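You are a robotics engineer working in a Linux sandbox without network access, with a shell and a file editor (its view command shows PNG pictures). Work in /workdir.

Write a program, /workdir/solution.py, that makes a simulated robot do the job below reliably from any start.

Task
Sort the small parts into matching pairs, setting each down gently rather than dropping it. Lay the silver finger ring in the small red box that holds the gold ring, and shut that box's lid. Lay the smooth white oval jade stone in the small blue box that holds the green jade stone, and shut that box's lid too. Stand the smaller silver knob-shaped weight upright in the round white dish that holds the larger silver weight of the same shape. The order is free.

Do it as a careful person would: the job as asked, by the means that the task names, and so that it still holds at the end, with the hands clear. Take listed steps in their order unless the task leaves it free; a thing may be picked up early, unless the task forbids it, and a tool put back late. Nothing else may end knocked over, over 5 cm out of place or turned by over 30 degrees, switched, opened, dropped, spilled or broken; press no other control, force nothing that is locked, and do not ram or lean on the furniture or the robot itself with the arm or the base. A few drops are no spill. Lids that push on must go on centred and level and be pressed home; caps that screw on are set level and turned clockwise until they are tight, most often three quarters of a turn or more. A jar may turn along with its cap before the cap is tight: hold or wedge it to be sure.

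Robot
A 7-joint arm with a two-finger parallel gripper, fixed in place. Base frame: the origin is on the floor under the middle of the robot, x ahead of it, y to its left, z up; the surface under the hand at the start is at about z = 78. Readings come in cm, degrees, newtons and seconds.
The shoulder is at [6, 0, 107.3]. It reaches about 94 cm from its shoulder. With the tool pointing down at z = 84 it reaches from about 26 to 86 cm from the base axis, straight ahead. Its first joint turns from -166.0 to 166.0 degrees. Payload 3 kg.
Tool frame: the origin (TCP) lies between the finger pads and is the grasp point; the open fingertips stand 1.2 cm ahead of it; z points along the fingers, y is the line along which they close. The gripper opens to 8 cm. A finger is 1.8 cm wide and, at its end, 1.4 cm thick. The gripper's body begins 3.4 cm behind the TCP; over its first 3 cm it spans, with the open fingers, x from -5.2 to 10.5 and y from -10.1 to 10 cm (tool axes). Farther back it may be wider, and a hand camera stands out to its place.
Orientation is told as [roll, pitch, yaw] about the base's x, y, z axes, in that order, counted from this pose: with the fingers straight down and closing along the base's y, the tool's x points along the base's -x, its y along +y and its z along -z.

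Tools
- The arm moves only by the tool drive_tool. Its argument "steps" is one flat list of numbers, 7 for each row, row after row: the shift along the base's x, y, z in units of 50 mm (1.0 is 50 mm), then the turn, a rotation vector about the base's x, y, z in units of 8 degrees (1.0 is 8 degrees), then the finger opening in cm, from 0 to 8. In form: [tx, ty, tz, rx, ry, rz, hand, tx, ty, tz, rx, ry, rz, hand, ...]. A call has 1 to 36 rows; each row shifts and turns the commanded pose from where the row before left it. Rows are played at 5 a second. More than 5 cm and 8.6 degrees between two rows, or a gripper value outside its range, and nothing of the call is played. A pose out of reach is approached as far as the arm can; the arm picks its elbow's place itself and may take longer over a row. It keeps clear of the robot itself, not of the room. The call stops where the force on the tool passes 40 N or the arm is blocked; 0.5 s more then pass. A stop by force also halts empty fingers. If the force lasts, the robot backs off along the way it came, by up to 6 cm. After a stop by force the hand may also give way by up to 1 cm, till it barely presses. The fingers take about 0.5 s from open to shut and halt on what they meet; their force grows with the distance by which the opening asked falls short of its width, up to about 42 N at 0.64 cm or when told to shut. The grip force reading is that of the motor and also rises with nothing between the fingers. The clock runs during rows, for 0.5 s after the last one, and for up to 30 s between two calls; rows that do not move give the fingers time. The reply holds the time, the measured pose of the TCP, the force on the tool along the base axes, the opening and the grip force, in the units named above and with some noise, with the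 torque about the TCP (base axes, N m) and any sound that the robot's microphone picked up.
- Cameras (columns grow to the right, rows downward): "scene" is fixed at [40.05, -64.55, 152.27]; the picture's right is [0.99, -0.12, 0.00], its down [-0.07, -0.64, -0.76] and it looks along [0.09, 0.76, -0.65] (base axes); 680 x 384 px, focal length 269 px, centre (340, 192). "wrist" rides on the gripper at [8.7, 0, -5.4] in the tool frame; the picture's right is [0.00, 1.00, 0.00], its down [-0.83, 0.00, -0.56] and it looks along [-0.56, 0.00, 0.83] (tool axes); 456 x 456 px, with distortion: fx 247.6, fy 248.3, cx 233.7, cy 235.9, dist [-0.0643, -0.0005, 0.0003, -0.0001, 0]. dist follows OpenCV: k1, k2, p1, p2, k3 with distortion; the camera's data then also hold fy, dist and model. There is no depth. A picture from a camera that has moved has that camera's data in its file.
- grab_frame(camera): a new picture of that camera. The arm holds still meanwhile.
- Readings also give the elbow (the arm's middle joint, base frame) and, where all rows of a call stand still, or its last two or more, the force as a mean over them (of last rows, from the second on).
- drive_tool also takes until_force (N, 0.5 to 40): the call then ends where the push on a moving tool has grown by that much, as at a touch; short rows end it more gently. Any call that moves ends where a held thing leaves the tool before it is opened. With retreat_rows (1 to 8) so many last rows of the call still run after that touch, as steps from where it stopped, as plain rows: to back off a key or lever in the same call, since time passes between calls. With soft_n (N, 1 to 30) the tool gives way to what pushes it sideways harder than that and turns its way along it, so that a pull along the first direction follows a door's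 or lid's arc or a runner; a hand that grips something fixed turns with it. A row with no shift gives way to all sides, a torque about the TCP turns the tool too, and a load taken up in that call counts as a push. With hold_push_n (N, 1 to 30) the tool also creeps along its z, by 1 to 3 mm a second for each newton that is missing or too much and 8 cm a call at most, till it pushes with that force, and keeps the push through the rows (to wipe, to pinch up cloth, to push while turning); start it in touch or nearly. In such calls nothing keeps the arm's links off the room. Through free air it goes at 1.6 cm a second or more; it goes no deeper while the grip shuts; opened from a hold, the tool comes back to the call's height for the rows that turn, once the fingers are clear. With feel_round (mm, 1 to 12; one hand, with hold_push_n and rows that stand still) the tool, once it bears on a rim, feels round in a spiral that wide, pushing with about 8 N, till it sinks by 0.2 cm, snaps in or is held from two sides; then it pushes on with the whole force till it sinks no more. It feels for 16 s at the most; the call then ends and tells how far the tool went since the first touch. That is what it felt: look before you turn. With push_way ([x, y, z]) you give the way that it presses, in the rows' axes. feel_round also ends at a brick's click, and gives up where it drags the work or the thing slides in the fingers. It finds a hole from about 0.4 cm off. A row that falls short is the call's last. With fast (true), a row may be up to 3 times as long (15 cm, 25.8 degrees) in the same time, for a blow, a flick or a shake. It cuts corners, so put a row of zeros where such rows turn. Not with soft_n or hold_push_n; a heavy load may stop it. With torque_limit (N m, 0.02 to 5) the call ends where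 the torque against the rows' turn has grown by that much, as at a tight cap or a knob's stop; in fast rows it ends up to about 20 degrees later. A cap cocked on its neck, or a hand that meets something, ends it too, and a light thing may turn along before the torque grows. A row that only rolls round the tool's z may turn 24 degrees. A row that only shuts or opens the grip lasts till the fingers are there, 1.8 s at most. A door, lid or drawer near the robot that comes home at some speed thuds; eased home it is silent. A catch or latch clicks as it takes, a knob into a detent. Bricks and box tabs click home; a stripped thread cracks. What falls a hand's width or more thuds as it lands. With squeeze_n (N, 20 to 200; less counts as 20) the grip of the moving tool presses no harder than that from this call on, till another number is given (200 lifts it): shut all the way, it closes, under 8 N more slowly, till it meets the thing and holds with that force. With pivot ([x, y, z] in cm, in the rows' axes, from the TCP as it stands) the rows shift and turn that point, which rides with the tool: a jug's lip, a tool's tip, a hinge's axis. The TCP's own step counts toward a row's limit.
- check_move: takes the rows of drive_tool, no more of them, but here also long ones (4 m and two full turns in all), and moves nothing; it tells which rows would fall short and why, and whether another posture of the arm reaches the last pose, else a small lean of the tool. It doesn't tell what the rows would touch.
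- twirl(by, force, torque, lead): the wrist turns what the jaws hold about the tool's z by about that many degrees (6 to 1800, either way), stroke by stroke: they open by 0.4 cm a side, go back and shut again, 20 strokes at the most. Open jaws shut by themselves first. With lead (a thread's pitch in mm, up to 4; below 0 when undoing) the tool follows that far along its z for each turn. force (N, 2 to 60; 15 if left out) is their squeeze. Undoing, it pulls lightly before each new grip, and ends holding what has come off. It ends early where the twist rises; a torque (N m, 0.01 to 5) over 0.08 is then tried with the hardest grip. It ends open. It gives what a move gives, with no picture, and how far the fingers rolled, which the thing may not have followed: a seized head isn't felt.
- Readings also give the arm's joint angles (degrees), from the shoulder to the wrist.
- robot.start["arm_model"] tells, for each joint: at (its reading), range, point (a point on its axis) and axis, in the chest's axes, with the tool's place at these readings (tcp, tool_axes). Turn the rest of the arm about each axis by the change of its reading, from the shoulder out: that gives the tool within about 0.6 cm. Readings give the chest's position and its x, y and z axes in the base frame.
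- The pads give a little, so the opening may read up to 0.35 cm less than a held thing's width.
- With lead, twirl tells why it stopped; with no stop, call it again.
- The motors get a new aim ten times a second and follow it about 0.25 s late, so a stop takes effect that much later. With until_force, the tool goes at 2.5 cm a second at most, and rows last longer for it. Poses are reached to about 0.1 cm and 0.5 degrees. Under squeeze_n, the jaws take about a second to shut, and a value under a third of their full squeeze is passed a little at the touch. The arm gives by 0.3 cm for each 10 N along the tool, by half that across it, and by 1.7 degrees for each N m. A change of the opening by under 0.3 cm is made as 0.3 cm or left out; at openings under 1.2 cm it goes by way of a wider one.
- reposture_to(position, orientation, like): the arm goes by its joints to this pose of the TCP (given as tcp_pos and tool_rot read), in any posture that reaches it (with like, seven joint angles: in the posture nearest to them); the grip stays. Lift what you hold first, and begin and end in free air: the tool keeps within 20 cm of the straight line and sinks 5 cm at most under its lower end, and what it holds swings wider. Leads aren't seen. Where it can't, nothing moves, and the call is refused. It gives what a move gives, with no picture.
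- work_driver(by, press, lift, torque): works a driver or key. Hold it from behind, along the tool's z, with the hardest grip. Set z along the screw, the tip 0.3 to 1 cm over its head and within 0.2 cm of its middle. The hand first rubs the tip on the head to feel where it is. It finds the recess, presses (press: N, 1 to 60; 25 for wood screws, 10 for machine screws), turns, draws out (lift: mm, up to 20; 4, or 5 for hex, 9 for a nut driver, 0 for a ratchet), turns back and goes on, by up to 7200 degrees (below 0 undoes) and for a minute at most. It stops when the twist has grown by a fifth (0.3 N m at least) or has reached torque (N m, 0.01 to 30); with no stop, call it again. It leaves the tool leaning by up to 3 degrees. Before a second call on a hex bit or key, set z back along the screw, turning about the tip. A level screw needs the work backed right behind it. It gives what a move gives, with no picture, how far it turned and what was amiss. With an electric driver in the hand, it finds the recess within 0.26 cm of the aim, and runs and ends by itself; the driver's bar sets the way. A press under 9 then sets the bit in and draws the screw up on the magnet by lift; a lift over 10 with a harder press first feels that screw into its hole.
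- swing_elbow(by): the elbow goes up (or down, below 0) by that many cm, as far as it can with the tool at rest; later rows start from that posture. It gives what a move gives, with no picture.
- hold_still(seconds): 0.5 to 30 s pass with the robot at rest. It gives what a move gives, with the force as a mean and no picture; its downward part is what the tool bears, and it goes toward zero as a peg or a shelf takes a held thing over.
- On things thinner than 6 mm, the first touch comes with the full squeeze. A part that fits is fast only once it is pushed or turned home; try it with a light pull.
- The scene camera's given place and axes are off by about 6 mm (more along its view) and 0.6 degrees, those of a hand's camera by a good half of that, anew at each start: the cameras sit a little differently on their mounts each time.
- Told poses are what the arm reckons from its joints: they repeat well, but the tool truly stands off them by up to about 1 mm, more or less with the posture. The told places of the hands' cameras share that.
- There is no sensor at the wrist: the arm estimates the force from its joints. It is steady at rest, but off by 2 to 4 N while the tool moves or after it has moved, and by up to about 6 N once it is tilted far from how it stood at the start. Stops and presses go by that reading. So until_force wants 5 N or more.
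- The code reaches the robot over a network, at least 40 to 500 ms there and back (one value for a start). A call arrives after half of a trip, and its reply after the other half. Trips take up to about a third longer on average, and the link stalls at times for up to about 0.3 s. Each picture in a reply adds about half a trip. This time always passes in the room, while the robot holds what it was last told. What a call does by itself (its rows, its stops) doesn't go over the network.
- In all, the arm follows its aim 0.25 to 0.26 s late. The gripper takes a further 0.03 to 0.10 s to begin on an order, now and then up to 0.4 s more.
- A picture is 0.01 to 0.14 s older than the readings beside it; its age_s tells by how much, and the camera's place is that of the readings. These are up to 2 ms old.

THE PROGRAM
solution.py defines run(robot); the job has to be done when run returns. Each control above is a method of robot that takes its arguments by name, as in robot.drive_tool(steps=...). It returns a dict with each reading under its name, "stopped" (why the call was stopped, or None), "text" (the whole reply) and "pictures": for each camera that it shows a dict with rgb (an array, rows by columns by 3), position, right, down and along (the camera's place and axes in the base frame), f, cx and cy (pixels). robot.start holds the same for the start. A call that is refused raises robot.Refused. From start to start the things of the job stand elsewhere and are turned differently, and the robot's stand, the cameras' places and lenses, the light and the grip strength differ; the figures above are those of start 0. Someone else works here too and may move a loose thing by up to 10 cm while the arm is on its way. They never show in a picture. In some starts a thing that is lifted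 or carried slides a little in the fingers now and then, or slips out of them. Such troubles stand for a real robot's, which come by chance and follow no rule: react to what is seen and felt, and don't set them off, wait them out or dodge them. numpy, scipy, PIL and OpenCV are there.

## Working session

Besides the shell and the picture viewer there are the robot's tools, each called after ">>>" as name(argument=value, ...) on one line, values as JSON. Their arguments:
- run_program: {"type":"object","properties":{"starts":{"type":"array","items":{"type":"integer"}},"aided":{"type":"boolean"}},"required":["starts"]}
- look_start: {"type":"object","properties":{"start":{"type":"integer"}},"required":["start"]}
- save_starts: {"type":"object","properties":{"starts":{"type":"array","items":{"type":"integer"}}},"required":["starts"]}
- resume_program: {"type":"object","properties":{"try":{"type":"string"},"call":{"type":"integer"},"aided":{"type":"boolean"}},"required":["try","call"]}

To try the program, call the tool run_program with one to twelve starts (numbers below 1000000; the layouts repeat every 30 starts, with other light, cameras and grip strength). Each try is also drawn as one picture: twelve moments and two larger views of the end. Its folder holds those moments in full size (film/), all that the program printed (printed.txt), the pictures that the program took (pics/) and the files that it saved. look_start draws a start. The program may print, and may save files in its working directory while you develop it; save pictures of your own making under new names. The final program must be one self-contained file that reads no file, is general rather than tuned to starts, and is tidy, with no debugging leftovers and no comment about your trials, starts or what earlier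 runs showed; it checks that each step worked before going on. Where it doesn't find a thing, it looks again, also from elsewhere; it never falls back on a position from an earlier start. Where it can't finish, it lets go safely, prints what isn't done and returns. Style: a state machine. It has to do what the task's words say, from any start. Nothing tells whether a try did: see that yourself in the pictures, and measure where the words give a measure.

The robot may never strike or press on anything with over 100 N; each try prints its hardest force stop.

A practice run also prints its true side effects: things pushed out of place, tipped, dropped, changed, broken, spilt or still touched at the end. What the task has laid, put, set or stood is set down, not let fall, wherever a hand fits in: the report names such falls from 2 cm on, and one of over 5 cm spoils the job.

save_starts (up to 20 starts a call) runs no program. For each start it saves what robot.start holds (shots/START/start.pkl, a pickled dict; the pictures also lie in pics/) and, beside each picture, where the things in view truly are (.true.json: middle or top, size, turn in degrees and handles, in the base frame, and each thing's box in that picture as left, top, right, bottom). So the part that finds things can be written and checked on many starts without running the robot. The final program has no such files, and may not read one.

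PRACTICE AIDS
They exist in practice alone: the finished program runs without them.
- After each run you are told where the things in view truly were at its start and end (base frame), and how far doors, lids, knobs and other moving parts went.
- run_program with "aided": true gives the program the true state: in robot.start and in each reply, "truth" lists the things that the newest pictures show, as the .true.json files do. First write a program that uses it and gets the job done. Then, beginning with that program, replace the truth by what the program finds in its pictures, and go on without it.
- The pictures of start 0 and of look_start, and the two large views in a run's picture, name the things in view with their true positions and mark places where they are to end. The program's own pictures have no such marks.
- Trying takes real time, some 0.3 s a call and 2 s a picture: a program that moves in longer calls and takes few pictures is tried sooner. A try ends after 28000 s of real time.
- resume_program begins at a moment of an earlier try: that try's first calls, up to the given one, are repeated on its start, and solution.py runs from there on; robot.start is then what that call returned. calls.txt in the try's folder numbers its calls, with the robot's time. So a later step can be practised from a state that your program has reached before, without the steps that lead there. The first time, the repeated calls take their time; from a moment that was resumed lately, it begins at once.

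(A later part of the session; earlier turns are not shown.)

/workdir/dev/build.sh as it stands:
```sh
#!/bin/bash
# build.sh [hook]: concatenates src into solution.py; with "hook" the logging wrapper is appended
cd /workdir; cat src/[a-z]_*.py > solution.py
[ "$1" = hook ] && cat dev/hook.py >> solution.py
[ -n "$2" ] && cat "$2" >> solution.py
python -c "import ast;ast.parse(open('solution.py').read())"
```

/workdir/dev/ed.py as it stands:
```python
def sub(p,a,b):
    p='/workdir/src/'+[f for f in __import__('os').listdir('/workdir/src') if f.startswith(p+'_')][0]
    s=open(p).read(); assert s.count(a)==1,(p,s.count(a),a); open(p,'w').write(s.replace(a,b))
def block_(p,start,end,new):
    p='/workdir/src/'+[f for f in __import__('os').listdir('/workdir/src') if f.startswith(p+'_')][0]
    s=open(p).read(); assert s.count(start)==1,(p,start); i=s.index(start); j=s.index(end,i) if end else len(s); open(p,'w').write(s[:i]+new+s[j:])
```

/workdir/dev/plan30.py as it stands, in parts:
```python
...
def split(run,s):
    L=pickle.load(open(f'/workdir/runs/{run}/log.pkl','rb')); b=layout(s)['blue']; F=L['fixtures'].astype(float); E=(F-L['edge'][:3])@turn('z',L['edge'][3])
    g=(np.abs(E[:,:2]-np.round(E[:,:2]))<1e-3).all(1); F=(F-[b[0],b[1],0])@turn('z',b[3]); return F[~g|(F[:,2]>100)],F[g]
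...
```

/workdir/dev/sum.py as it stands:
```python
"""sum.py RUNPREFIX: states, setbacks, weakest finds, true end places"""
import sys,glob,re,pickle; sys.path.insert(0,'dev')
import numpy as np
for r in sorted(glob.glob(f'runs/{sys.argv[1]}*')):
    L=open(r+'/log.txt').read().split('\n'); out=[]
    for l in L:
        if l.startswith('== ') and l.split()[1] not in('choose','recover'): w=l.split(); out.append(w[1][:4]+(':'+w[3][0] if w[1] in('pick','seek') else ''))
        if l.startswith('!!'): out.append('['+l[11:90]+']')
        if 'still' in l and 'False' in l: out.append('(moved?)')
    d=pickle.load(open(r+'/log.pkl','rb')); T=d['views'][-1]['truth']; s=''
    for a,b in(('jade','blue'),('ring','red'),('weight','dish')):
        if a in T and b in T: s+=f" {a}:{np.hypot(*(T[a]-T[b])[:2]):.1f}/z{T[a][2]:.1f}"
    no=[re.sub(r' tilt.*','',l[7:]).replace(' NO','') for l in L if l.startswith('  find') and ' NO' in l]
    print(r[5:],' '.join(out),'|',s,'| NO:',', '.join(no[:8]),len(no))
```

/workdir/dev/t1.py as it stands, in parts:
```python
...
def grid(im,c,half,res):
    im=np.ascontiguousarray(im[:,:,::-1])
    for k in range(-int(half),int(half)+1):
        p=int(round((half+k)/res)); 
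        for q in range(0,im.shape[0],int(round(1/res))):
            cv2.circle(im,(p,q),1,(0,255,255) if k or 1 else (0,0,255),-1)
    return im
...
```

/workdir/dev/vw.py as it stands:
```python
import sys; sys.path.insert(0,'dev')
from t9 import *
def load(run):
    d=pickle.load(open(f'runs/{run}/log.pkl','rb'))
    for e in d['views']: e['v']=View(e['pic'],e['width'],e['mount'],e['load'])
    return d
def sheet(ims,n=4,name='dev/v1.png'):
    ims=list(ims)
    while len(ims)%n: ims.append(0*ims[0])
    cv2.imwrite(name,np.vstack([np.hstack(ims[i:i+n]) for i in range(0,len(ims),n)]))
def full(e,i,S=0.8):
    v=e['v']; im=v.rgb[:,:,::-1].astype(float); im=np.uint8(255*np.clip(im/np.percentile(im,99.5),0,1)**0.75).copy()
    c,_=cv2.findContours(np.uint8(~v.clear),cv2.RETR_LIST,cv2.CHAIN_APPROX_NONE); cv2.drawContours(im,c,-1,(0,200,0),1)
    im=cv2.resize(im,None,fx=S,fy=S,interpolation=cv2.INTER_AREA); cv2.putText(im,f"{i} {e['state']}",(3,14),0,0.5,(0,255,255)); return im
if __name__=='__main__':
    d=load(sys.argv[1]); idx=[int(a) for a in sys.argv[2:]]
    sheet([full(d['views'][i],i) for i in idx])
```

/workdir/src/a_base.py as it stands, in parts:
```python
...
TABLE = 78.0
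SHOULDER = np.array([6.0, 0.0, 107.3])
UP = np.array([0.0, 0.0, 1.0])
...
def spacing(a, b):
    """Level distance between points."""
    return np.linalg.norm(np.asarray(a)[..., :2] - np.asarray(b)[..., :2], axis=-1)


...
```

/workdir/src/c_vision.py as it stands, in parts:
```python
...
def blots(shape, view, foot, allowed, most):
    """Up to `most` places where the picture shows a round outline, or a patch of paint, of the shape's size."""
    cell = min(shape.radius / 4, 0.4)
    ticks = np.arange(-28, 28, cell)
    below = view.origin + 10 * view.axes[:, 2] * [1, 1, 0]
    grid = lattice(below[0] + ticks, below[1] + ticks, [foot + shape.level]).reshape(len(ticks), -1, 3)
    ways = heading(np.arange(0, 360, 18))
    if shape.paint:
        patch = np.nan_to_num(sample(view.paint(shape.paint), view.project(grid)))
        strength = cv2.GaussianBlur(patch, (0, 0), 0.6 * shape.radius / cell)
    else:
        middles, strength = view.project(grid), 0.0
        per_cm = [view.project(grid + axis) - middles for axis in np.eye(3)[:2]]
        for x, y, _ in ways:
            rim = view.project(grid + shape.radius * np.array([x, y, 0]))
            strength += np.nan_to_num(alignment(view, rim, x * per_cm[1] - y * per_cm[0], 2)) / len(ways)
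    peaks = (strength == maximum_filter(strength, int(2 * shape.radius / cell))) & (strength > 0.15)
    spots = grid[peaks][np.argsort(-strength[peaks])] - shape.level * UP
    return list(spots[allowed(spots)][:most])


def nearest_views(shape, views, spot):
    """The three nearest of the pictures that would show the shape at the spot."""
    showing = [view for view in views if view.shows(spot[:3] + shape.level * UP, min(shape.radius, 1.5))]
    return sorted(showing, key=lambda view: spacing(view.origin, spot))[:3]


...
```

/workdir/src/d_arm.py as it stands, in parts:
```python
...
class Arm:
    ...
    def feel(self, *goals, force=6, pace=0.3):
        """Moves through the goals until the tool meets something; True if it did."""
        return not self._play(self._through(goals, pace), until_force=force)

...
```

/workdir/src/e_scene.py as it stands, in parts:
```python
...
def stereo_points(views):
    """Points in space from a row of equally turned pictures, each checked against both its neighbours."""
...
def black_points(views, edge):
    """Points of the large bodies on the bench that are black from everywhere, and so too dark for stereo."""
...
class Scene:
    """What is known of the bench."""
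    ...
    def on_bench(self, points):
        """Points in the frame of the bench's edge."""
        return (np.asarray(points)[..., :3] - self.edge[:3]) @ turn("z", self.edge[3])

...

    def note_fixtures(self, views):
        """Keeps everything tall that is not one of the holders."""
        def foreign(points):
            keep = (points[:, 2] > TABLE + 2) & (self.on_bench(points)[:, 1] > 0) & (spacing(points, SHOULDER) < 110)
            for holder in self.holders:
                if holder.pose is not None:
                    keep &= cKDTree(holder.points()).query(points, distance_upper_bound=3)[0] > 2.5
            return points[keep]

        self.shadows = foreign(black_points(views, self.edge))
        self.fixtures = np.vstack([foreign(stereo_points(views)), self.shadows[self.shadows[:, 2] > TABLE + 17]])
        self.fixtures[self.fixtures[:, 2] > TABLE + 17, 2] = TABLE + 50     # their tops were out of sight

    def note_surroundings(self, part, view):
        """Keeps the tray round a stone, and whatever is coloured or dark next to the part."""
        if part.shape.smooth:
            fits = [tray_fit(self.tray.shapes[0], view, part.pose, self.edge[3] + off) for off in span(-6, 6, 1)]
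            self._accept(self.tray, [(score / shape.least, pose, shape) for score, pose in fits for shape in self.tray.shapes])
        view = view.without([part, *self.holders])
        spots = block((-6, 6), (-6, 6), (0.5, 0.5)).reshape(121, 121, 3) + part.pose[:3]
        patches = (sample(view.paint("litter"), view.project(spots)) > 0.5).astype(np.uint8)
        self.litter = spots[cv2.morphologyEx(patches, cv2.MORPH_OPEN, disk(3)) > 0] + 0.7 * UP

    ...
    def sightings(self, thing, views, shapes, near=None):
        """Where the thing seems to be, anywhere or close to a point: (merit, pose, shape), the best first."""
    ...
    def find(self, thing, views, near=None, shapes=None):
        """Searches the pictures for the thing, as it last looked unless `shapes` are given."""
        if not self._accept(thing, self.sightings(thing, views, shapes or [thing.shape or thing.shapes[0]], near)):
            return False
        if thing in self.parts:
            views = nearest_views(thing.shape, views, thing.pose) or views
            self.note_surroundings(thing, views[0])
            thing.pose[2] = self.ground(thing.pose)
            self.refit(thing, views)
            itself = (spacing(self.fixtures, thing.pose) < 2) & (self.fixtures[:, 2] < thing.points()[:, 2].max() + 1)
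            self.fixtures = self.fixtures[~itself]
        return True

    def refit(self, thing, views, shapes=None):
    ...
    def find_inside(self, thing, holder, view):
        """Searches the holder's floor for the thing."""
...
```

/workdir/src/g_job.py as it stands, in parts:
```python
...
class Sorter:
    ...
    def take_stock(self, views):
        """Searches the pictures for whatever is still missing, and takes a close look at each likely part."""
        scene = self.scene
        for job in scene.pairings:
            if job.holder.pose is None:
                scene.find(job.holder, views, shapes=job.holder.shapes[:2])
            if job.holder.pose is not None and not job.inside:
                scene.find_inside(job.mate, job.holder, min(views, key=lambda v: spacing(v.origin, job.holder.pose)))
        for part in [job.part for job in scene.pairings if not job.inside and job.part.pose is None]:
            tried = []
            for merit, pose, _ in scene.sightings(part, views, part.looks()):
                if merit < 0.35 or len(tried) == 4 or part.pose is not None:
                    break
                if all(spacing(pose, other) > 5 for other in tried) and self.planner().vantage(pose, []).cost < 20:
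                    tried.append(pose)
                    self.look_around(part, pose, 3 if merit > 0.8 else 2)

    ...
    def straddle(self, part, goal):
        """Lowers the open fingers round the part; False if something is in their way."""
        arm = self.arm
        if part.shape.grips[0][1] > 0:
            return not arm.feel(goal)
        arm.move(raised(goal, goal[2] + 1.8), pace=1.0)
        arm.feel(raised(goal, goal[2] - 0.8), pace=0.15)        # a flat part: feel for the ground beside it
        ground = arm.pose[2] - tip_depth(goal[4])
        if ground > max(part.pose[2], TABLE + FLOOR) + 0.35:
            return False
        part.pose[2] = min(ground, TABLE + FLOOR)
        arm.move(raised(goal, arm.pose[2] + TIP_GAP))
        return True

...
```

View /workdir/dev/v1.png

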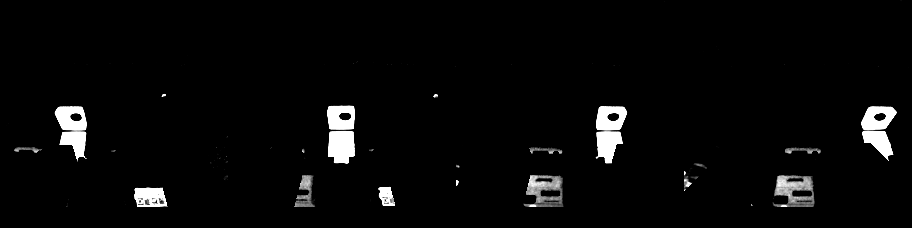

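```bash
cd /workdir && python - <<'E'
exec(open('dev/ed.py').read())
sub('c','''    peaks = (strength == maximum_filter(strength, int(2 * shape.radius / cell))) & (strength > 0.15)
    spots = grid[peaks][np.argsort(-strength[peaks])] - shape.level * UP
''','''    size = round(shape.radius / cell)
    ranks = strength * (strength == maximum_filter(strength, 2 * size))
    if shape.paint:                             # an open lid makes a patch much longer than its box
        ranks[::size, ::size] += 0.3 * strength[::size, ::size]
    spots = grid[ranks > 0.15][np.argsort(-ranks[ranks > 0.15])] - shape.level * UP
''')
block_('e',"    def note_fixtures(self, views):","    def note_surroundings",'''    def note_fixtures(self, views):
        """Keeps everything tall that is not one of the holders."""
        def tall(points):
            return points[(points[:, 2] > TABLE + 2) & (self.on_bench(points)[:, 1] > 0) & (spacing(points, SHOULDER) < 110)]

        self.shadows = tall(black_points(views, self.edge))
        self.fixtures = np.vstack([tall(stereo_points(views)), self.shadows[self.shadows[:, 2] > TABLE + 17]])
        self.fixtures[self.fixtures[:, 2] > TABLE + 17, 2] = TABLE + 50     # their tops were out of sight
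        for holder in self.holders:
            if holder.pose is not None:
                self._single_out(holder)

    def _single_out(self, thing):
        """Drops the points that belong to the thing from the fixtures."""
        tree, margin = cKDTree(thing.points()), 1.2 if thing in self.parts else 2.5
        self.fixtures, self.shadows = (points[tree.query(points, distance_upper_bound=margin)[0] > margin]
                                       for points in (self.fixtures, self.shadows))

''')
sub('e',"""            itself = (spacing(self.fixtures, thing.pose) < 2) & (self.fixtures[:, 2] < thing.points()[:, 2].max() + 1)
            self.fixtures = self.fixtures[~itself]
        return True
""","""        self._single_out(thing)
        return True
""")
sub('g',"""        for job in scene.pairings:
            if job.holder.pose is None:
                scene.find(job.holder, views, shapes=job.holder.shapes[:2])
            if job.holder.pose is not None and not job.inside:
                scene.find_inside(job.mate, job.holder, min(views, key=lambda v: spacing(v.origin, job.holder.pose)))
""","""
        def shows_mate(job):
            return job.holder.pose is not None and any(
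                scene.find_inside(job.mate, job.holder, view) for view in nearest_views(job.holder.shape, views, job.holder.pose))

        for job in scene.pairings:
            if (job.holder.pose is None or not (job.inside or shows_mate(job))) and scene.find(job.holder, views):
                shows_mate(job)
""")
sub('g',"        if part.shape.grips[0][1] > 0:\n            return not arm.feel(goal)\n","        if part.shape.grips[0][1] > 0:\n            return not (arm.feel(goal) and arm.feel(goal))          # the joints' friction can pass for a touch\n")
E
python - <<'E'
import sys; sys.path.insert(0,'dev')
from vw import *
import glob
for f in sorted(glob.glob('runs/02[5-8]*/log.pkl')):
    d=load(f.split('/')[1]); V=[]
    for e in d['views'][3:]:
        if abs(e['pose'][4]-10)>1: break
        V.append(e['v'])
    sc=Scene(); sc.edge=d['edge']; out=''
    for h,k in zip(sc.holders,('blue','red','dish')):
        t=time.time(); F=sc.sightings(h,V,h.shapes[:1]); tp=next(e['truth'][k] for e in d['views'] if k in e['truth'])
        o=[x for x in F if spacing(x[1],tp)>1.5]
        out+=f" | {k} {F[0][0]*h.shapes[0].least:.2f} err {spacing(F[0][1],tp):.1f} next {o[0][0]*h.shapes[0].least if o else 0:.2f} n{len(F)} good{sum(spacing(x[1],tp)<0.6 for x in F)} {time.time()-t:.0f}s"
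    print(f[5:17],out,flush=True)
E
```

```text
025_start34/  | blue 0.47 err 0.1 next 0.16 n13 good6 3s | red 0.60 err 0.1 next 0.25 n19 good6 4s | dish 0.41 err 0.1 next 0.27 n50 good2 1s
025_start41/  | blue 0.49 err 0.1 next 0.24 n11 good7 2s | red 0.50 err 0.2 next 0.03 n8 good6 2s | dish 0.52 err 0.0 next 0.24 n51 good2 1s
025_start43/  | blue 0.47 err 0.2 next 0.24 n12 good6 2s | red 0.51 err 0.2 next 0.04 n11 good7 2s | dish 0.52 err 0.2 next 0.28 n52 good1 1s
025_start44/  | blue 0.60 err 0.1 next 0.33 n17 good4 3s | red 0.61 err 0.2 next 0.24 n21 good6 4s | dish 0.55 err 0.2 next 0.36 n64 good1 1s
025_start50/  | blue 0.50 err 0.2 next 0.21 n14 good6 3s | red 0.60 err 0.2 next 0.17 n14 good4 3s | dish 0.50 err 0.2 next 0.29 n45 good2 1s
025_start60/  | blue 0.55 err 0.1 next 0.28 n14 good8 3s | red 0.55 err 0.1 next 0.13 n10 good7 2s | dish 0.52 err 0.1 next 0.26 n51 good1 1s
026_start61/  | blue 0.54 err 0.0 next 0.25 n8 good4 2s | red 0.52 err 0.1 next 0.13 n12 good7 2s | dish 0.54 err 0.1 next 0.28 n47 good2 1s
026_start62/  | blue 0.45 err 0.1 next 0.27 n7 good4 1s | red 0.34 err 0.1 next 0.08 n10 good7 2s | dish 0.52 err 0.1 next 0.23 n50 good1 1s
026_start65/  | blue 0.49 err 0.1 next 0.23 n10 good5 2s | red 0.49 err 0.1 next 0.03 n10 good7 2s | dish 0.55 err 0.1 next 0.23 n51 good1 1s
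026_start66/  | blue 0.46 err 0.1 next 0.20 n13 good5 2s | red 0.47 err 0.2 next 0.04 n10 good7 2s | dish 0.46 err 0.1 next 0.31 n53 good2 1s
027_start61/  | blue 0.52 err 0.2 next 0.25 n9 good5 2s | red 0.50 err 0.1 next 0.13 n12 good7 2s | dish 0.54 err 0.2 next 0.29 n50 good2 1s
027_start62/  | blue 0.46 err 0.1 next 0.26 n7 good4 1s | red 0.35 err 0.1 next 0.05 n10 good7 2s | dish 0.51 err 0.1 next 0.22 n49 good1 1s
027_start66/  | blue 0.46 err 0.1 next 0.19 n13 good5 3s | red 0.48 err 0.2 next 0.04 n10 good7 2s | dish 0.45 err 0.1 next 0.34 n55 good1 1s
027_start67/  | blue 0.49 err 0.1 next 0.27 n12 good6 3s | red 0.57 err 0.0 next 0.03 n7 good6 2s | dish 0.48 err 0.1 next 0.26 n44 good2 1s
028_start101  | blue 0.49 err 0.1 next 0.24 n14 good8 3s | red 0.47 err 0.1 next 0.03 n8 good6 2s | dish 0.53 err 0.1 next 0.25 n53 good1 1s
028_start51/  | blue 0.54 err 0.1 next 0.28 n10 good6 2s | red 0.54 err 0.1 next 0.09 n13 good6 3s | dish 0.49 err 0.1 next 0.28 n57 good2 1s
028_start90/  | blue 0.54 err 0.0 next 0.28 n9 good5 2s | red 0.52 err 0.1 next 0.04 n10 good6 2s | dish 0.50 err 0.0 next 0.26 n45 good1 1s
028_start94/  | blue 0.49 err 0.1 next 0.18 n11 good5 2s | red 0.60 err 0.1 next 0.17 n20 good6 4s | dish 0.50 err 0.2 next 0.31 n51 good2 1s
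028_start96/  | blue 0.49 err 0.1 next 0.23 n10 good4 2s | red 0.53 err 0.1 next 0.04 n12 good6 3s | dish 0.51 err 0.1 next 0.23 n54 good2 1s
028_start98/  | blue 0.45 err 0.1 next 0.16 n11 good5 2s | red 0.51 err 0.1 next 0.03 n8 good4 2s | dish 0.49 err 0.1 next 0.23 n43 good3 1s
```

```bash
cd /workdir && dev/build.sh hook
```

```text
(no output)
```

>>> run_program(starts=[103,108,109,112,114,117,118,102], aided=true)

```text
start 103: the program ran to its end; ended at 445 s after 180 calls; force stops 0; side effects: none; picture: runs/029_start103/film.png
truly, at the start (base frame, cm): ring middle [45.3, 41.9, 78.4], turned 13.0 degrees; stone box middle [31.1, 57.0, 79.3], turned 74.0 degrees; red box lid middle [26.0, 58.4, 84.5], turned to 105.0 degrees (shut 0.0, open 105.0); jade stone middle [25.4, 76.3, 78.9], turned 148.0 degrees; stone box middle [42.0, 54.0, 79.3], turned 0.0 degrees; blue box lid middle [42.0, 59.3, 84.5], turned to 105.0 degrees (shut 0.0, open 105.0); test weight middle [71.0, 54.9, 79.6], turned -45.0 degrees; gel dish top [60.0, 54.0, 78.4], turned 0.0 degrees; jade stone middle [41.0, 54.0, 78.9], turned 0.0 degrees; ring middle [31.0, 55.8, 78.8], turned 74.0 degrees; test weight middle [58.5, 54.0, 80.4], turned 0.0 degrees; desiccant dish middle [60.0, 54.0, 80.0], turned 0.0 degrees; ruby stone middle [36.4, 70.6, 79.0], turned 54.0 degrees; amethyst stone middle [31.5, 70.9, 79.1], turned 7.0 degrees; turquoise stone middle [43.0, 71.2, 78.8], turned 101.0 degrees; reference mirror middle [50.0, 70.0, 79.0], turned 0.0 degrees
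truly, at the end (base frame, cm): stone box middle [31.2, 57.2, 79.3], turned 74.0 degrees; red box lid middle [31.7, 57.0, 81.4], turned to -0.0 degrees (shut 0.0, open 105.0); stone box middle [42.1, 54.2, 79.3], turned 0.0 degrees; blue box lid middle [42.1, 53.7, 81.4], turned to -0.0 degrees (shut 0.0, open 105.0); test weight middle [61.1, 53.4, 80.0], turned 77.0 degrees; gel dish top [60.0, 54.0, 78.4], turned 0.0 degrees; test weight middle [58.5, 54.0, 80.4], turned 0.0 degrees; desiccant dish middle [60.0, 54.0, 80.0], turned 0.0 degrees; diamond tester middle [63.1, 70.5, 79.0], turned 0.0 degrees; rubber stamp middle [77.5, 71.0, 81.9], turned -17.0 degrees; reference mirror middle [50.0, 70.0, 79.0], turned 0.0 degrees; loupe middle [58.1, 77.3, 78.8], turned 12.0 degrees; turquoise stone middle [43.0, 71.2, 78.8], turned 101.0 degrees; ink pad middle [90.0, 71.8, 78.8], turned -90.0 degrees; jade bangle middle [62.5, 83.0, 78.6], turned 0.0 degrees; sapphire stone middle [42.5, 76.3, 78.9], turned -71.0 degrees
truly, parts that move: red box lid turns from 0 (shut) to 105 (open) degrees: 105 at the start, -0 to 105 on the way, -0 at the end; blue box lid turns from 0 (shut) to 105 (open) degrees: 105 at the start, -0 to 105 on the way, -0 at the end; zoom knob turns from 0 (shut) to 180 (open) degrees: 0 at the start, 0 to 0 on the way, 0 at the end; focus knob turns from -90 (shut) to 180 (open) degrees: -0.8 at the start, -0.8 to -0.8 on the way, -0.8 at the end; microscope lamp switch turns from -12 (shut) to 12 (open) degrees: -12 at the start, -12 to -12 on the way, -12 at the end; microscope head slides from -6 (shut) to 12 (open) mm: -0 at the start, -0 to -0 on the way, -0 at the end; cabinet plus button slides from 0 (shut) to 2 (open) mm: -0 at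 the start, -0 to -0 on the way, -0 at the end; cabinet minus button slides from 0 (shut) to 2 (open) mm: -0 at the start, -0 to -0 on the way, -0 at the end

start 108: the program ran to its end; ended at 527 s after 241 calls; force stops 1, the hardest at 40 N; side effects: weight tipped; picture: runs/029_start108/film.png
truly, at the start (base frame, cm): ring middle [9.9, 46.2, 78.4], turned -14.0 degrees; stone box middle [18.8, 61.8, 79.3], turned -24.0 degrees; red box lid middle [21.0, 66.6, 84.5], turned to 105.0 degrees (shut 0.0, open 105.0); jade stone middle [25.4, 76.3, 78.9], turned 148.0 degrees; stone box middle [42.0, 54.0, 79.3], turned 0.0 degrees; blue box lid middle [42.0, 59.3, 84.5], turned to 105.0 degrees (shut 0.0, open 105.0); test weight middle [73.1, 52.2, 79.6], turned -74.0 degrees; gel dish top [60.0, 54.0, 78.4], turned 0.0 degrees; zoom knob middle [-9.9, 65.9, 111.9], turned to 0.0 degrees (shut 0.0, open 180.0); focus knob middle [-14.8, 63.5, 97.7], turned to -0.8 degrees (shut -90.0, open 180.0); microscope lamp switch middle [-7.8, 59.4, 81.5], turned to -12.0 degrees (shut -12.0, open 12.0); microscope head middle [-16.1, 70.2, 112.2], slid to -0.0 (shut -0.6, open 1.2); gem microscope middle [-13.7, 75.5, 91.1], turned 0.0 degrees; ring middle [17.6, 62.1, 78.8], turned -24.0 degrees
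truly, at the end (base frame, cm): red box lid middle [18.6, 61.4, 81.4], turned to -0.0 degrees (shut 0.0, open 105.0); stone box middle [42.1, 54.1, 79.3], turned 0.0 degrees; blue box lid middle [42.1, 53.6, 81.4], turned to -0.0 degrees (shut 0.0, open 105.0); test weight middle [69.3, 52.8, 78.9], turned -100.0 degrees; gel dish top [60.0, 54.0, 78.4], turned 0.0 degrees; desiccant dish middle [60.0, 54.0, 80.0], turned 0.0 degrees; test weight middle [58.5, 54.0, 80.4], turned 0.0 degrees; rubber stamp middle [77.5, 71.0, 81.9], turned -17.0 degrees; diamond tester middle [63.1, 70.5, 79.0], turned 0.0 degrees; diamond tester power button middle [58.0, 70.5, 80.1], slid to -0.0 (shut 0.0, open 0.2); reference mirror middle [50.0, 70.0, 79.0], turned 0.0 degrees; ink pad middle [90.0, 71.8, 78.8], turned -90.0 degrees; loupe middle [58.1, 77.3, 78.8], turned 12.0 degrees; jade bangle middle [62.5, 83.0, 78.6], turned 0.0 degrees; turquoise stone middle [43.0, 71.2, 78.8], turned 101.0 degrees; polishing cloth middle [79.2, 84.9, 78.1], its own corners [[73.0, 77.8, 78.1], [85.8, 78.9, 78.1], [85.3, 91.6, 78.1], [72.5, 90.6, 78.1]], 100% lying open
truly, parts that move: red box lid turns from 0 (shut) to 105 (open) degrees: 105 at the start, -0 to 105 on the way, -0 at the end; blue box lid turns from 0 (shut) to 105 (open) degrees: 105 at the start, -0 to 105 on the way, -0 at the end; zoom knob turns from 0 (shut) to 180 (open) degrees: 0 at the start, 0 to 0 on the way, 0 at the end; focus knob turns from -90 (shut) to 180 (open) degrees: -0.8 at the start, -0.8 to -0.8 on the way, -0.8 at the end; microscope lamp switch turns from -12 (shut) to 12 (open) degrees: -12 at the start, -12 to -12 on the way, -12 at the end; microscope head slides from -6 (shut) to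 12 (open) mm: -0 at the start, -0 to -0 on the way, -0 at the end; cabinet plus button slides from 0 (shut) to 2 (open) mm: -0 at the start, -0 to -0 on the way, -0 at the end; cabinet minus button slides from 0 (shut) to 2 (open) mm: -0 at the start, -0 to -0 on the way, -0 at the end
pick: stopped in row 6: the held thing left the tool; the commanded pose is now the measured one
pick: there is no room for the hand at the small weight
pick: there is no room for the hand at the small weight
pick: there is no room for the hand at the small weight
pick: there is no room for the hand at the small weight
pick: there is no room for the hand at the small weight
pick: there is no room for the hand at the small weight
pick: there is no room for the hand at the small weight
Not done: the small weight is not in the white dish.

start 109: the program ran to its end; ended at 377 s after 186 calls; force stops 0; side effects: none; picture: runs/029_start109/film.png
truly, at the start (base frame, cm): ring middle [37.7, 60.8, 78.4], turned 80.0 degrees; stone box middle [4.8, 65.7, 79.3], turned 32.0 degrees; red box lid middle [2.0, 70.2, 84.5], turned to 105.0 degrees (shut 0.0, open 105.0); jade stone middle [25.4, 76.3, 78.9], turned 148.0 degrees; stone box middle [42.0, 54.0, 79.3], turned 0.0 degrees; blue box lid middle [42.0, 59.3, 84.5], turned to 105.0 degrees (shut 0.0, open 105.0); test weight middle [37.8, 45.5, 79.6], turned 115.0 degrees; gel dish top [60.0, 54.0, 78.4], turned 0.0 degrees; focus knob middle [-14.8, 63.5, 97.7], turned to -0.8 degrees (shut -90.0, open 180.0); microscope lamp switch middle [-7.8, 59.4, 81.5], turned to -12.0 degrees (shut -12.0, open 12.0); ring middle [3.9, 64.9, 78.8], turned 32.0 degrees; microscope head middle [-16.1, 70.2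, 112.2], slid to -0.0 (shut -0.6, open 1.2); gem microscope middle [-13.7, 75.5, 91.1], turned 0.0 degrees; test ticket middle [17.0, 73.5, 78.0], turned 3.0 degrees
truly, at the end (base frame, cm): stone box middle [5.9, 64.4, 79.3], turned 32.0 degrees; red box lid middle [6.2, 64.0, 81.4], turned to -0.0 degrees (shut 0.0, open 105.0); stone box middle [42.0, 54.0, 79.3], turned 0.0 degrees; blue box lid middle [42.0, 53.5, 81.4], turned to -0.0 degrees (shut 0.0, open 105.0); test ticket middle [17.0, 73.5, 78.0], turned 3.0 degrees; focus knob middle [-14.8, 63.5, 97.7], turned to -0.8 degrees (shut -90.0, open 180.0); gem microscope middle [-13.7, 75.5, 91.1], turned 0.0 degrees; microscope lamp switch middle [-7.8, 59.4, 81.5], turned to -12.0 degrees (shut -12.0, open 12.0); paper cup middle [0.7, 88.8, 81.5], turned 0.0 degrees; microscope head middle [-16.1, 70.2, 112.2], slid to -0.0 (shut -0.6, open 1.2); citrine stone middle [30.7, 75.7, 79.0], turned -165.0 degrees; amethyst stone middle [31.5, 70.9, 79.1], turned 7.0 degrees; steel pen middle [-8.8, 93.9, 78.5], turned -12.0 degrees; sorting tray middle [34.0, 73.5, 78.6], turned 0.0 degrees; bench lamp arm middle [-10.5, 100.0, 106.1], turned to -0.0 degrees (shut 0.0, open 22.0); ruby stone middle [36.4, 70.6, 79.0], turned 54.0 degrees
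truly, parts that move: red box lid turns from 0 (shut) to 105 (open) degrees: 105 at the start, -0 to 105 on the way, -0 at the end; blue box lid turns from 0 (shut) to 105 (open) degrees: 105 at the start, -0 to 105 on the way, -0 at the end; focus knob turns from -90 (shut) to 180 (open) degrees: -0.8 at the start, -0.8 to -0.8 on the way, -0.8 at the end; microscope lamp switch turns from -12 (shut) to 12 (open) degrees: -12 at the start, -12 to -12 on the way, -12 at the end; microscope head slides from -6 (shut) to 12 (open) mm: -0 at the start, -0 to -0 on the way, -0 at the end; cabinet plus button slides from 0 (shut) to 2 (open) mm: -0 at the start, -0 to -0 on the way, -0 at the end; cabinet minus button slides from 0 (shut) to 2 (open) mm: -0 at the start, -0 to -0 on the way, -0 at the end; cabinet drying button slides from 0 (shut) to 2 (open) mm: -0 at the start, -0 to -0 on the way, -0 at the end

start 112: the program ran to its end; ended at 355 s after 173 calls; force stops 0; side effects: none; picture: runs/029_start112/film.png
truly, at the start (base frame, cm): ring middle [31.7, 67.0, 78.4], turned 166.0 degrees; stone box middle [9.7, 62.2, 79.3], turned 10.0 degrees; red box lid middle [8.8, 67.4, 84.5], turned to 105.0 degrees (shut 0.0, open 105.0); jade stone middle [20.4, 81.3, 78.9], turned 148.0 degrees; stone box middle [37.0, 59.0, 79.3], turned 0.0 degrees; blue box lid middle [37.0, 64.3, 84.5], turned to 105.0 degrees (shut 0.0, open 105.0); test weight middle [37.4, 69.1, 79.6], turned 109.0 degrees; gel dish top [55.0, 59.0, 78.4], turned 0.0 degrees; jade stone middle [36.0, 59.0, 78.9], turned 0.0 degrees; test weight middle [53.5, 59.0, 80.4], turned 0.0 degrees; desiccant dish middle [55.0, 59.0, 80.0], turned 0.0 degrees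; ring middle [8.6, 61.8, 78.8], turned 10.0 degrees; ruby stone middle [31.4, 75.6, 79.0], turned 54.0 degrees; amethyst stone middle [26.5, 75.9, 79.1], turned 7.0 degrees; turquoise stone middle [38.0, 76.2, 78.8], turned 101.0 degrees; reference mirror middle [45.0, 75.0, 79.0], turned 0.0 degrees
truly, at the end (base frame, cm): stone box middle [9.8, 62.3, 79.3], turned 10.0 degrees; red box lid middle [9.9, 61.8, 81.4], turned to -0.0 degrees (shut 0.0, open 105.0); stone box middle [37.0, 59.1, 79.3], turned 0.0 degrees; blue box lid middle [37.0, 58.6, 81.4], turned to -0.0 degrees (shut 0.0, open 105.0); test weight middle [56.1, 59.0, 80.0], turned 179.0 degrees; gel dish top [55.0, 59.0, 78.4], turned 0.0 degrees; test weight middle [53.5, 59.0, 80.4], turned 0.0 degrees; desiccant dish middle [55.0, 59.0, 80.0], turned 0.0 degrees; diamond tester power button middle [53.0, 75.5, 80.1], slid to -0.0 (shut 0.0, open 0.2); reference mirror middle [45.0, 75.0, 79.0], turned 0.0 degrees; diamond tester middle [58.1, 75.5, 79.0], turned 0.0 degrees; turquoise stone middle [38.0, 76.2, 78.8], turned 101.0 degrees; loupe middle [53.1, 82.3, 78.8], turned 12.0 degrees; ruby stone middle [31.4, 75.6, 79.0], turned 54.0 degrees; sapphire stone middle [37.5, 81.3, 78.9], turned -71.0 degrees; rubber stamp middle [72.5, 76.0, 81.9], turned -17.0 degrees
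truly, parts that move: red box lid turns from 0 (shut) to 105 (open) degrees: 105 at the start, -0 to 105 on the way, -0 at the end; blue box lid turns from 0 (shut) to 105 (open) degrees: 105 at the start, -0 to 105 on the way, -0 at the end; focus knob turns from -90 (shut) to 180 (open) degrees: -0.8 at the start, -0.8 to -0.8 on the way, -0.8 at the end; microscope lamp switch turns from -12 (shut) to 12 (open) degrees: -12 at the start, -12 to -12 on the way, -12 at the end; microscope head slides from -6 (shut) to 12 (open) mm: -0 at the start, -0 to -0 on the way, -0 at the end; cabinet plus button slides from 0 (shut) to 2 (open) mm: -0 at the start, -0 to -0 on the way, -0 at the end; diamond tester power button slides from 0 (shut) to 2 (open) mm: -0 at the start, -0 to -0 on the way, -0 at the end

start 114: the program ran to its end; ended at 483 s after 227 calls; force stops 0; side effects: none; picture: runs/029_start114/film.png
truly, at the start (base frame, cm): ring middle [69.2, 12.7, 78.4], turned 70.0 degrees; stone box middle [39.8, 25.0, 79.3], turned 77.0 degrees; red box lid middle [34.6, 26.2, 84.5], turned to 105.0 degrees (shut 0.0, open 105.0); jade stone middle [68.4, 32.5, 78.9], turned 103.0 degrees; stone box middle [64.3, 4.9, 79.3], turned -45.0 degrees; blue box lid middle [68.1, 8.7, 84.5], turned to 105.0 degrees (shut 0.0, open 105.0); test weight middle [83.1, -20.0, 79.6], turned -52.0 degrees; jade stone middle [63.6, 5.7, 78.9], turned -45.0 degrees; ring middle [39.7, 23.7, 78.8], turned 77.0 degrees; amethyst stone middle [68.9, 24.4, 79.1], turned -38.0 degrees; test weight middle [76.0, -6.7, 80.4], turned -45.0 degrees; ruby stone middle [72.1, 20.7, 79.0], turned 9.0 degrees; desiccant dish middle [77.1, -7.8, 80.0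], turned -45.0 degrees
truly, at the end (base frame, cm): stone box middle [39.9, 25.0, 79.3], turned 77.0 degrees; red box lid middle [40.4, 24.9, 81.4], turned to -0.0 degrees (shut 0.0, open 105.0); stone box middle [64.5, 5.0, 79.3], turned -45.0 degrees; blue box lid middle [64.1, 4.6, 81.4], turned to -0.0 degrees (shut 0.0, open 105.0); microscope lamp switch middle [33.0, 44.0, 81.5], turned to -12.0 degrees (shut -12.0, open 12.0); focus knob middle [30.9, 51.8, 97.7], turned to -0.8 degrees (shut -90.0, open 180.0); zoom knob middle [36.1, 50.1, 111.9], turned to 0.0 degrees (shut 0.0, open 180.0); gem microscope middle [40.2, 59.6, 91.1], turned -45.0 degrees; test ticket middle [60.5, 36.4, 78.0], turned -42.0 degrees; microscope head middle [34.7, 57.5, 112.2], slid to -0.0 (shut -0.6, open 1.2); amethyst stone middle [68.9, 24.4, 79.1], turned -38.0 degrees; citrine stone middle [71.7, 28.3, 79.0], turned 150.0 degrees; ruby stone middle [72.1, 20.6, 79.0], turned 9.0 degrees; sorting tray middle [72.5, 24.4, 78.6], turned -45.0 degrees
truly, parts that move: red box lid turns from 0 (shut) to 105 (open) degrees: 105 at the start, -0 to 105 on the way, -0 at the end; blue box lid turns from 0 (shut) to 105 (open) degrees: 105 at the start, -0 to 105 on the way, -0 at the end; zoom knob turns from 0 (shut) to 180 (open) degrees: 0 at the start, 0 to 0 on the way, 0 at the end; focus knob turns from -90 (shut) to 180 (open) degrees: -0.8 at the start, -0.8 to -0.8 on the way, -0.8 at the end; microscope head slides from -6 (shut) to 12 (open) mm: -0 at the start, -0 to -0 on the way, -0 at the end; microscope lamp switch turns from -12 (shut) to 12 (open) degrees: -12 at the start, -12 to -12 on the way, -12 at the end; right gas strut turns from -40 (shut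) to 25 (open) degrees: -0 at the start, -0 to -0 on the way, -0 at the end; cabinet plus button slides from 0 (shut) to 2 (open) mm: -0 at the start, -0 to -0 on the way, -0 at the end

start 117: the program ran to its end; ended at 355 s after 173 calls; force stops 0; side effects: none; picture: runs/029_start117/film.png
truly, at the start (base frame, cm): ring middle [36.2, 42.9, 78.4], turned 4.0 degrees; stone box middle [9.6, 59.6, 79.3], turned -40.0 degrees; red box lid middle [13.0, 63.7, 84.5], turned to 105.0 degrees (shut 0.0, open 105.0); jade stone middle [30.4, 76.3, 78.9], turned 148.0 degrees; stone box middle [47.0, 54.0, 79.3], turned 0.0 degrees; blue box lid middle [47.0, 59.3, 84.5], turned to 105.0 degrees (shut 0.0, open 105.0); test weight middle [36.9, 61.3, 79.6], turned -62.0 degrees; gel dish top [65.0, 54.0, 78.4], turned 0.0 degrees; focus knob middle [-9.8, 63.5, 97.7], turned to -0.8 degrees (shut -90.0, open 180.0); microscope head middle [-11.1, 70.2, 112.2], slid to -0.0 (shut -0.6, open 1.2); microscope lamp switch middle [-2.8, 59.4, 81.5], turned to -12.0 degrees (shut -12.0, open 12.0); ring middle [8.5, 60.2, 78.8], turned -40.0 degrees; gem microscope middle [-8.7, 75.5, 91.1], turned 0.0 degrees; test ticket middle [22.0, 73.5, 78.0], turned 3.0 degrees
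truly, at the end (base frame, cm): stone box middle [9.6, 59.6, 79.3], turned -40.0 degrees; red box lid middle [9.2, 59.3, 81.4], turned to -0.0 degrees (shut 0.0, open 105.0); stone box middle [47.1, 54.1, 79.3], turned 0.0 degrees; blue box lid middle [47.1, 53.6, 81.4], turned to -0.0 degrees (shut 0.0, open 105.0); test weight middle [65.9, 53.4, 80.0], turned 6.0 degrees; gel dish top [65.0, 54.0, 78.4], turned 0.0 degrees; test weight middle [63.5, 54.0, 80.4], turned 0.0 degrees; desiccant dish middle [65.0, 54.0, 80.0], turned 0.0 degrees; diamond tester power button middle [63.0, 70.5, 80.1], slid to -0.0 (shut 0.0, open 0.2); reference mirror middle [55.0, 70.0, 79.0], turned 0.0 degrees; diamond tester middle [68.1, 70.5, 79.0], turned 0.0 degrees; turquoise stone middle [48.0, 71.2, 78.8], turned 101.0 degrees; loupe middle [63.1, 77.3, 78.8], turned 12.0 degrees; ruby stone middle [41.4, 70.6, 79.0], turned 54.0 degrees; sapphire stone middle [47.5, 76.3, 78.9], turned -71.0 degrees; rubber stamp middle [82.5, 71.0, 81.9], turned -17.0 degrees
truly, parts that move: red box lid turns from 0 (shut) to 105 (open) degrees: 105 at the start, -0 to 105 on the way, -0 at the end; blue box lid turns from 0 (shut) to 105 (open) degrees: 105 at the start, -0 to 105 on the way, -0 at the end; focus knob turns from -90 (shut) to 180 (open) degrees: -0.8 at the start, -0.8 to -0.8 on the way, -0.8 at the end; microscope head slides from -6 (shut) to 12 (open) mm: -0 at the start, -0 to -0 on the way, -0 at the end; microscope lamp switch turns from -12 (shut) to 12 (open) degrees: -12 at the start, -12 to -12 on the way, -12 at the end; zoom knob turns from 0 (shut) to 180 (open) degrees: 0 at the start, 0 to 0 on the way, 0 at the end; cabinet plus button slides from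 0 (shut) to 2 (open) mm: -0 at the start, -0 to -0 on the way, -0 at the end; cabinet minus button slides from 0 (shut) to 2 (open) mm: -0 at the start, -0 to -0 on the way, -0 at the end

start 118: the program ran to its end; ended at 390 s after 182 calls; force stops 0; side effects: none; picture: runs/029_start118/film.png
truly, at the start (base frame, cm): ring middle [56.9, 52.2, 78.4], turned 143.0 degrees; stone box middle [9.2, 56.1, 79.3], turned -25.0 degrees; red box lid middle [11.5, 60.9, 84.5], turned to 105.0 degrees (shut 0.0, open 105.0); jade stone middle [30.4, 76.3, 78.9], turned 148.0 degrees; stone box middle [47.0, 54.0, 79.3], turned 0.0 degrees; blue box lid middle [47.0, 59.3, 84.5], turned to 105.0 degrees (shut 0.0, open 105.0); test weight middle [57.7, 59.6, 79.6], turned -122.0 degrees; gel dish top [65.0, 54.0, 78.4], turned 0.0 degrees; zoom knob middle [-4.9, 65.9, 111.9], turned to 0.0 degrees (shut 0.0, open 180.0); ring middle [8.0, 56.4, 78.8], turned -25.0 degrees; focus knob middle [-9.8, 63.5, 97.7], turned to -0.8 degrees (shut -90.0, open 180.0); microscope lamp switch middle [-2.8, 59.4, 81.5], turned to -12.0 degrees (shut -12.0, open 12.0); microscope head middle [-11.1, 70.2, 112.2], slid to -0.0 (shut -0.6, open 1.2); test ticket middle [22.0, 73.5, 78.0], turned 3.0 degrees; jade stone middle [46.0, 54.0, 78.9], turned 0.0 degrees; gem microscope middle [-8.7, 75.5, 91.1], turned 0.0 degrees
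truly, at the end (base frame, cm): stone box middle [9.3, 56.2, 79.3], turned -25.0 degrees; red box lid middle [9.0, 55.8, 81.4], turned to -0.0 degrees (shut 0.0, open 105.0); stone box middle [47.1, 54.1, 79.3], turned 0.0 degrees; blue box lid middle [47.1, 53.6, 81.4], turned to -0.0 degrees (shut 0.0, open 105.0); test weight middle [66.2, 54.0, 80.0], turned -100.0 degrees; gel dish top [65.0, 54.0, 78.4], turned 0.0 degrees; microscope lamp switch middle [-2.8, 59.4, 81.5], turned to -12.0 degrees (shut -12.0, open 12.0); focus knob middle [-9.8, 63.5, 97.7], turned to -0.8 degrees (shut -90.0, open 180.0); zoom knob middle [-4.9, 65.9, 111.9], turned to 0.0 degrees (shut 0.0, open 180.0); test ticket middle [22.0, 73.5, 78.0], turned 3.0 degrees; gem microscope middle [-8.7, 75.5, 91.1], turned 0.0 degrees; microscope head middle [-11.1, 70.2, 112.2], slid to -0.0 (shut -0.6, open 1.2); amethyst stone middle [36.5, 71.0, 79.1], turned 7.0 degrees; citrine stone middle [35.7, 75.8, 79.0], turned -165.0 degrees; paper cup middle [5.7, 88.8, 81.5], turned 0.0 degrees; sorting tray middle [39.0, 73.5, 78.6], turned 0.0 degrees
truly, parts that move: red box lid turns from 0 (shut) to 105 (open) degrees: 105 at the start, -0 to 105 on the way, -0 at the end; blue box lid turns from 0 (shut) to 105 (open) degrees: 105 at the start, -0 to 105 on the way, -0 at the end; zoom knob turns from 0 (shut) to 180 (open) degrees: 0 at the start, 0 to 0 on the way, 0 at the end; focus knob turns from -90 (shut) to 180 (open) degrees: -0.8 at the start, -0.8 to -0.8 on the way, -0.8 at the end; microscope lamp switch turns from -12 (shut) to 12 (open) degrees: -12 at the start, -12 to -12 on the way, -12 at the end; microscope head slides from -6 (shut) to 12 (open) mm: -0 at the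 start, -0 to -0 on the way, -0 at the end; cabinet plus button slides from 0 (shut) to 2 (open) mm: -0 at the start, -0 to -0 on the way, -0 at the end; cabinet minus button slides from 0 (shut) to 2 (open) mm: -0 at the start, -0 to -0 on the way, -0 at the end

start 102: the program ran to its end; ended at 420 s after 175 calls; force stops 0; side effects: none; picture: runs/029_start102/film.png
truly, at the start (base frame, cm): ring middle [60.2, 23.3, 78.4], turned -133.0 degrees; stone box middle [36.9, 39.7, 79.3], turned -174.0 degrees; red box lid middle [37.5, 34.5, 84.5], turned to 105.0 degrees (shut 0.0, open 105.0); jade stone middle [68.4, 39.6, 78.9], turned 103.0 degrees; stone box middle [64.3, 12.0, 79.3], turned -45.0 degrees; blue box lid middle [68.1, 15.8, 84.5], turned to 105.0 degrees (shut 0.0, open 105.0); test weight middle [57.4, 16.8, 79.6], turned 9.0 degrees; gel dish top [77.1, -0.7, 78.4], turned -45.0 degrees; zoom knob middle [36.1, 57.2, 111.9], turned to 0.0 degrees (shut 0.0, open 180.0); ring middle [38.1, 40.1, 78.8], turned -174.0 degrees; focus knob middle [30.9, 58.9, 97.7], turned to -0.8 degrees (shut -90.0, open 180.0); microscope lamp switch middle [33.0, 51.1, 81.5], turned to -12.0 degrees (shut -12.0, open 12.0); microscope head middle [34.7, 64.5, 112.2], slid to -0.0 (shut -0.6, open 1.2); test ticket middle [60.5, 43.5, 78.0], turned -42.0 degrees; jade stone middle [63.6, 12.7, 78.9], turned -45.0 degrees; amethyst stone middle [68.9, 31.4, 79.1], turned -38.0 degrees
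truly, at the end (base frame, cm): stone box middle [37.0, 39.8, 79.3], turned -175.0 degrees; red box lid middle [36.9, 40.3, 81.4], turned to -0.0 degrees (shut 0.0, open 105.0); stone box middle [64.5, 12.1, 79.3], turned -45.0 degrees; blue box lid middle [64.1, 11.7, 81.4], turned to -0.0 degrees (shut 0.0, open 105.0); gel dish top [77.1, -0.7, 78.4], turned -45.0 degrees; microscope lamp switch middle [33.0, 51.1, 81.5], turned to -12.0 degrees (shut -12.0, open 12.0); gem microscope middle [40.2, 66.7, 91.1], turned -45.0 degrees; test ticket middle [60.5, 43.5, 78.0], turned -42.0 degrees; sorting tray middle [72.5, 31.5, 78.6], turned -45.0 degrees; paper cup middle [59.7, 65.9, 81.5], turned -45.0 degrees
truly, parts that move: red box lid turns from 0 (shut) to 105 (open) degrees: 105 at the start, -0 to 105 on the way, -0 at the end; blue box lid turns from 0 (shut) to 105 (open) degrees: 105 at the start, -0 to 105 on the way, -0 at the end; zoom knob turns from 0 (shut) to 180 (open) degrees: 0 at the start, 0 to 0 on the way, 0 at the end; focus knob turns from -90 (shut) to 180 (open) degrees: -0.8 at the start, -0.8 to -0.8 on the way, -0.8 at the end; microscope lamp switch turns from -12 (shut) to 12 (open) degrees: -12 at the start, -12 to -12 on the way, -12 at the end; microscope head slides from -6 (shut) to 12 (open) mm: -0 at the start, -0 to -0 on the way, -0 at the end; cabinet plus button slides from 0 (shut) to 2 (open) mm: -0 at the start, -0 to -0 on the way, -0 at the end; cabinet minus button slides from 0 (shut) to 2 (open) mm: -0 at the start, -0 to -0 on the way, -0 at the end
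```

```bash
cd /workdir && python dev/sum.py 029
```

```text
029_start102 surv pick:j plac veri shut pick:w plac veri pick:r plac veri shut fini |  jade:1.0/z78.2 ring:1.0/z78.3 weight:1.5/z78.4 | NO: large weight 0.16, small weight 0.2 2
029_start103 surv pick:r plac veri shut pick:j plac veri shut pick:w plac veri fini |  jade:1.6/z78.4 ring:1.1/z78.2 weight:1.3/z78.4 | NO: large weight 0.12 1
029_start108 surv pick:r plac veri shut pick:j plac veri shut pick:w [pick stopped in row 6: the held thing left the tool; the commanded pose is now ] pick:w [pick there is no room for the hand at the small weight] pick:w [pick there is no room for the hand at the small weight] pick:w [pick there is no room for the hand at the small weight] pick:w [pick there is no room for the hand at the small weight] pick:w [pick there is no room for the hand at the small weight] pick:w [pick there is no room for the hand at the small weight] pick:w [pick there is no room for the hand at the small weight] fini |  jade:0.7/z78.2 ring:1.1/z78.1 weight:9.4/z77.7 | NO: gold ring 0.16 1
029_start109 surv pick:w plac veri pick:j plac veri shut pick:r plac veri shut fini |  jade:1.1/z78.2 ring:1.9/z78.3 weight:1.2/z78.4 | NO: silver ring 0.07 1
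029_start112 surv pick:j plac veri shut pick:r plac veri shut pick:w plac veri fini |  jade:0.9/z78.3 ring:1.4/z78.2 weight:1.1/z78.4 | NO: small weight 0.15 1
029_start114 surv pick:j plac veri shut pick:w plac veri seek:r pick:r plac veri shut fini |  jade:1.4/z78.1 ring:1.5/z78.4 weight:1.1/z78.4 | NO: large weight 0.17, large weight 0.18, silver ring 0.03, silver ring 0.1, silver ring 0.12, silver ring 0.1, small weight 0.2 7
029_start117 surv pick:r plac veri shut pick:j plac veri shut pick:w plac veri fini |  jade:1.0/z78.2 ring:1.5/z78.1 weight:1.1/z78.4 | NO: gold ring 0.15 1
029_start118 surv pick:j plac veri shut pick:w plac veri pick:r plac veri shut fini |  jade:0.7/z78.2 ring:1.7/z78.3 weight:1.2/z78.4 | NO: large weight 0.15 1
```

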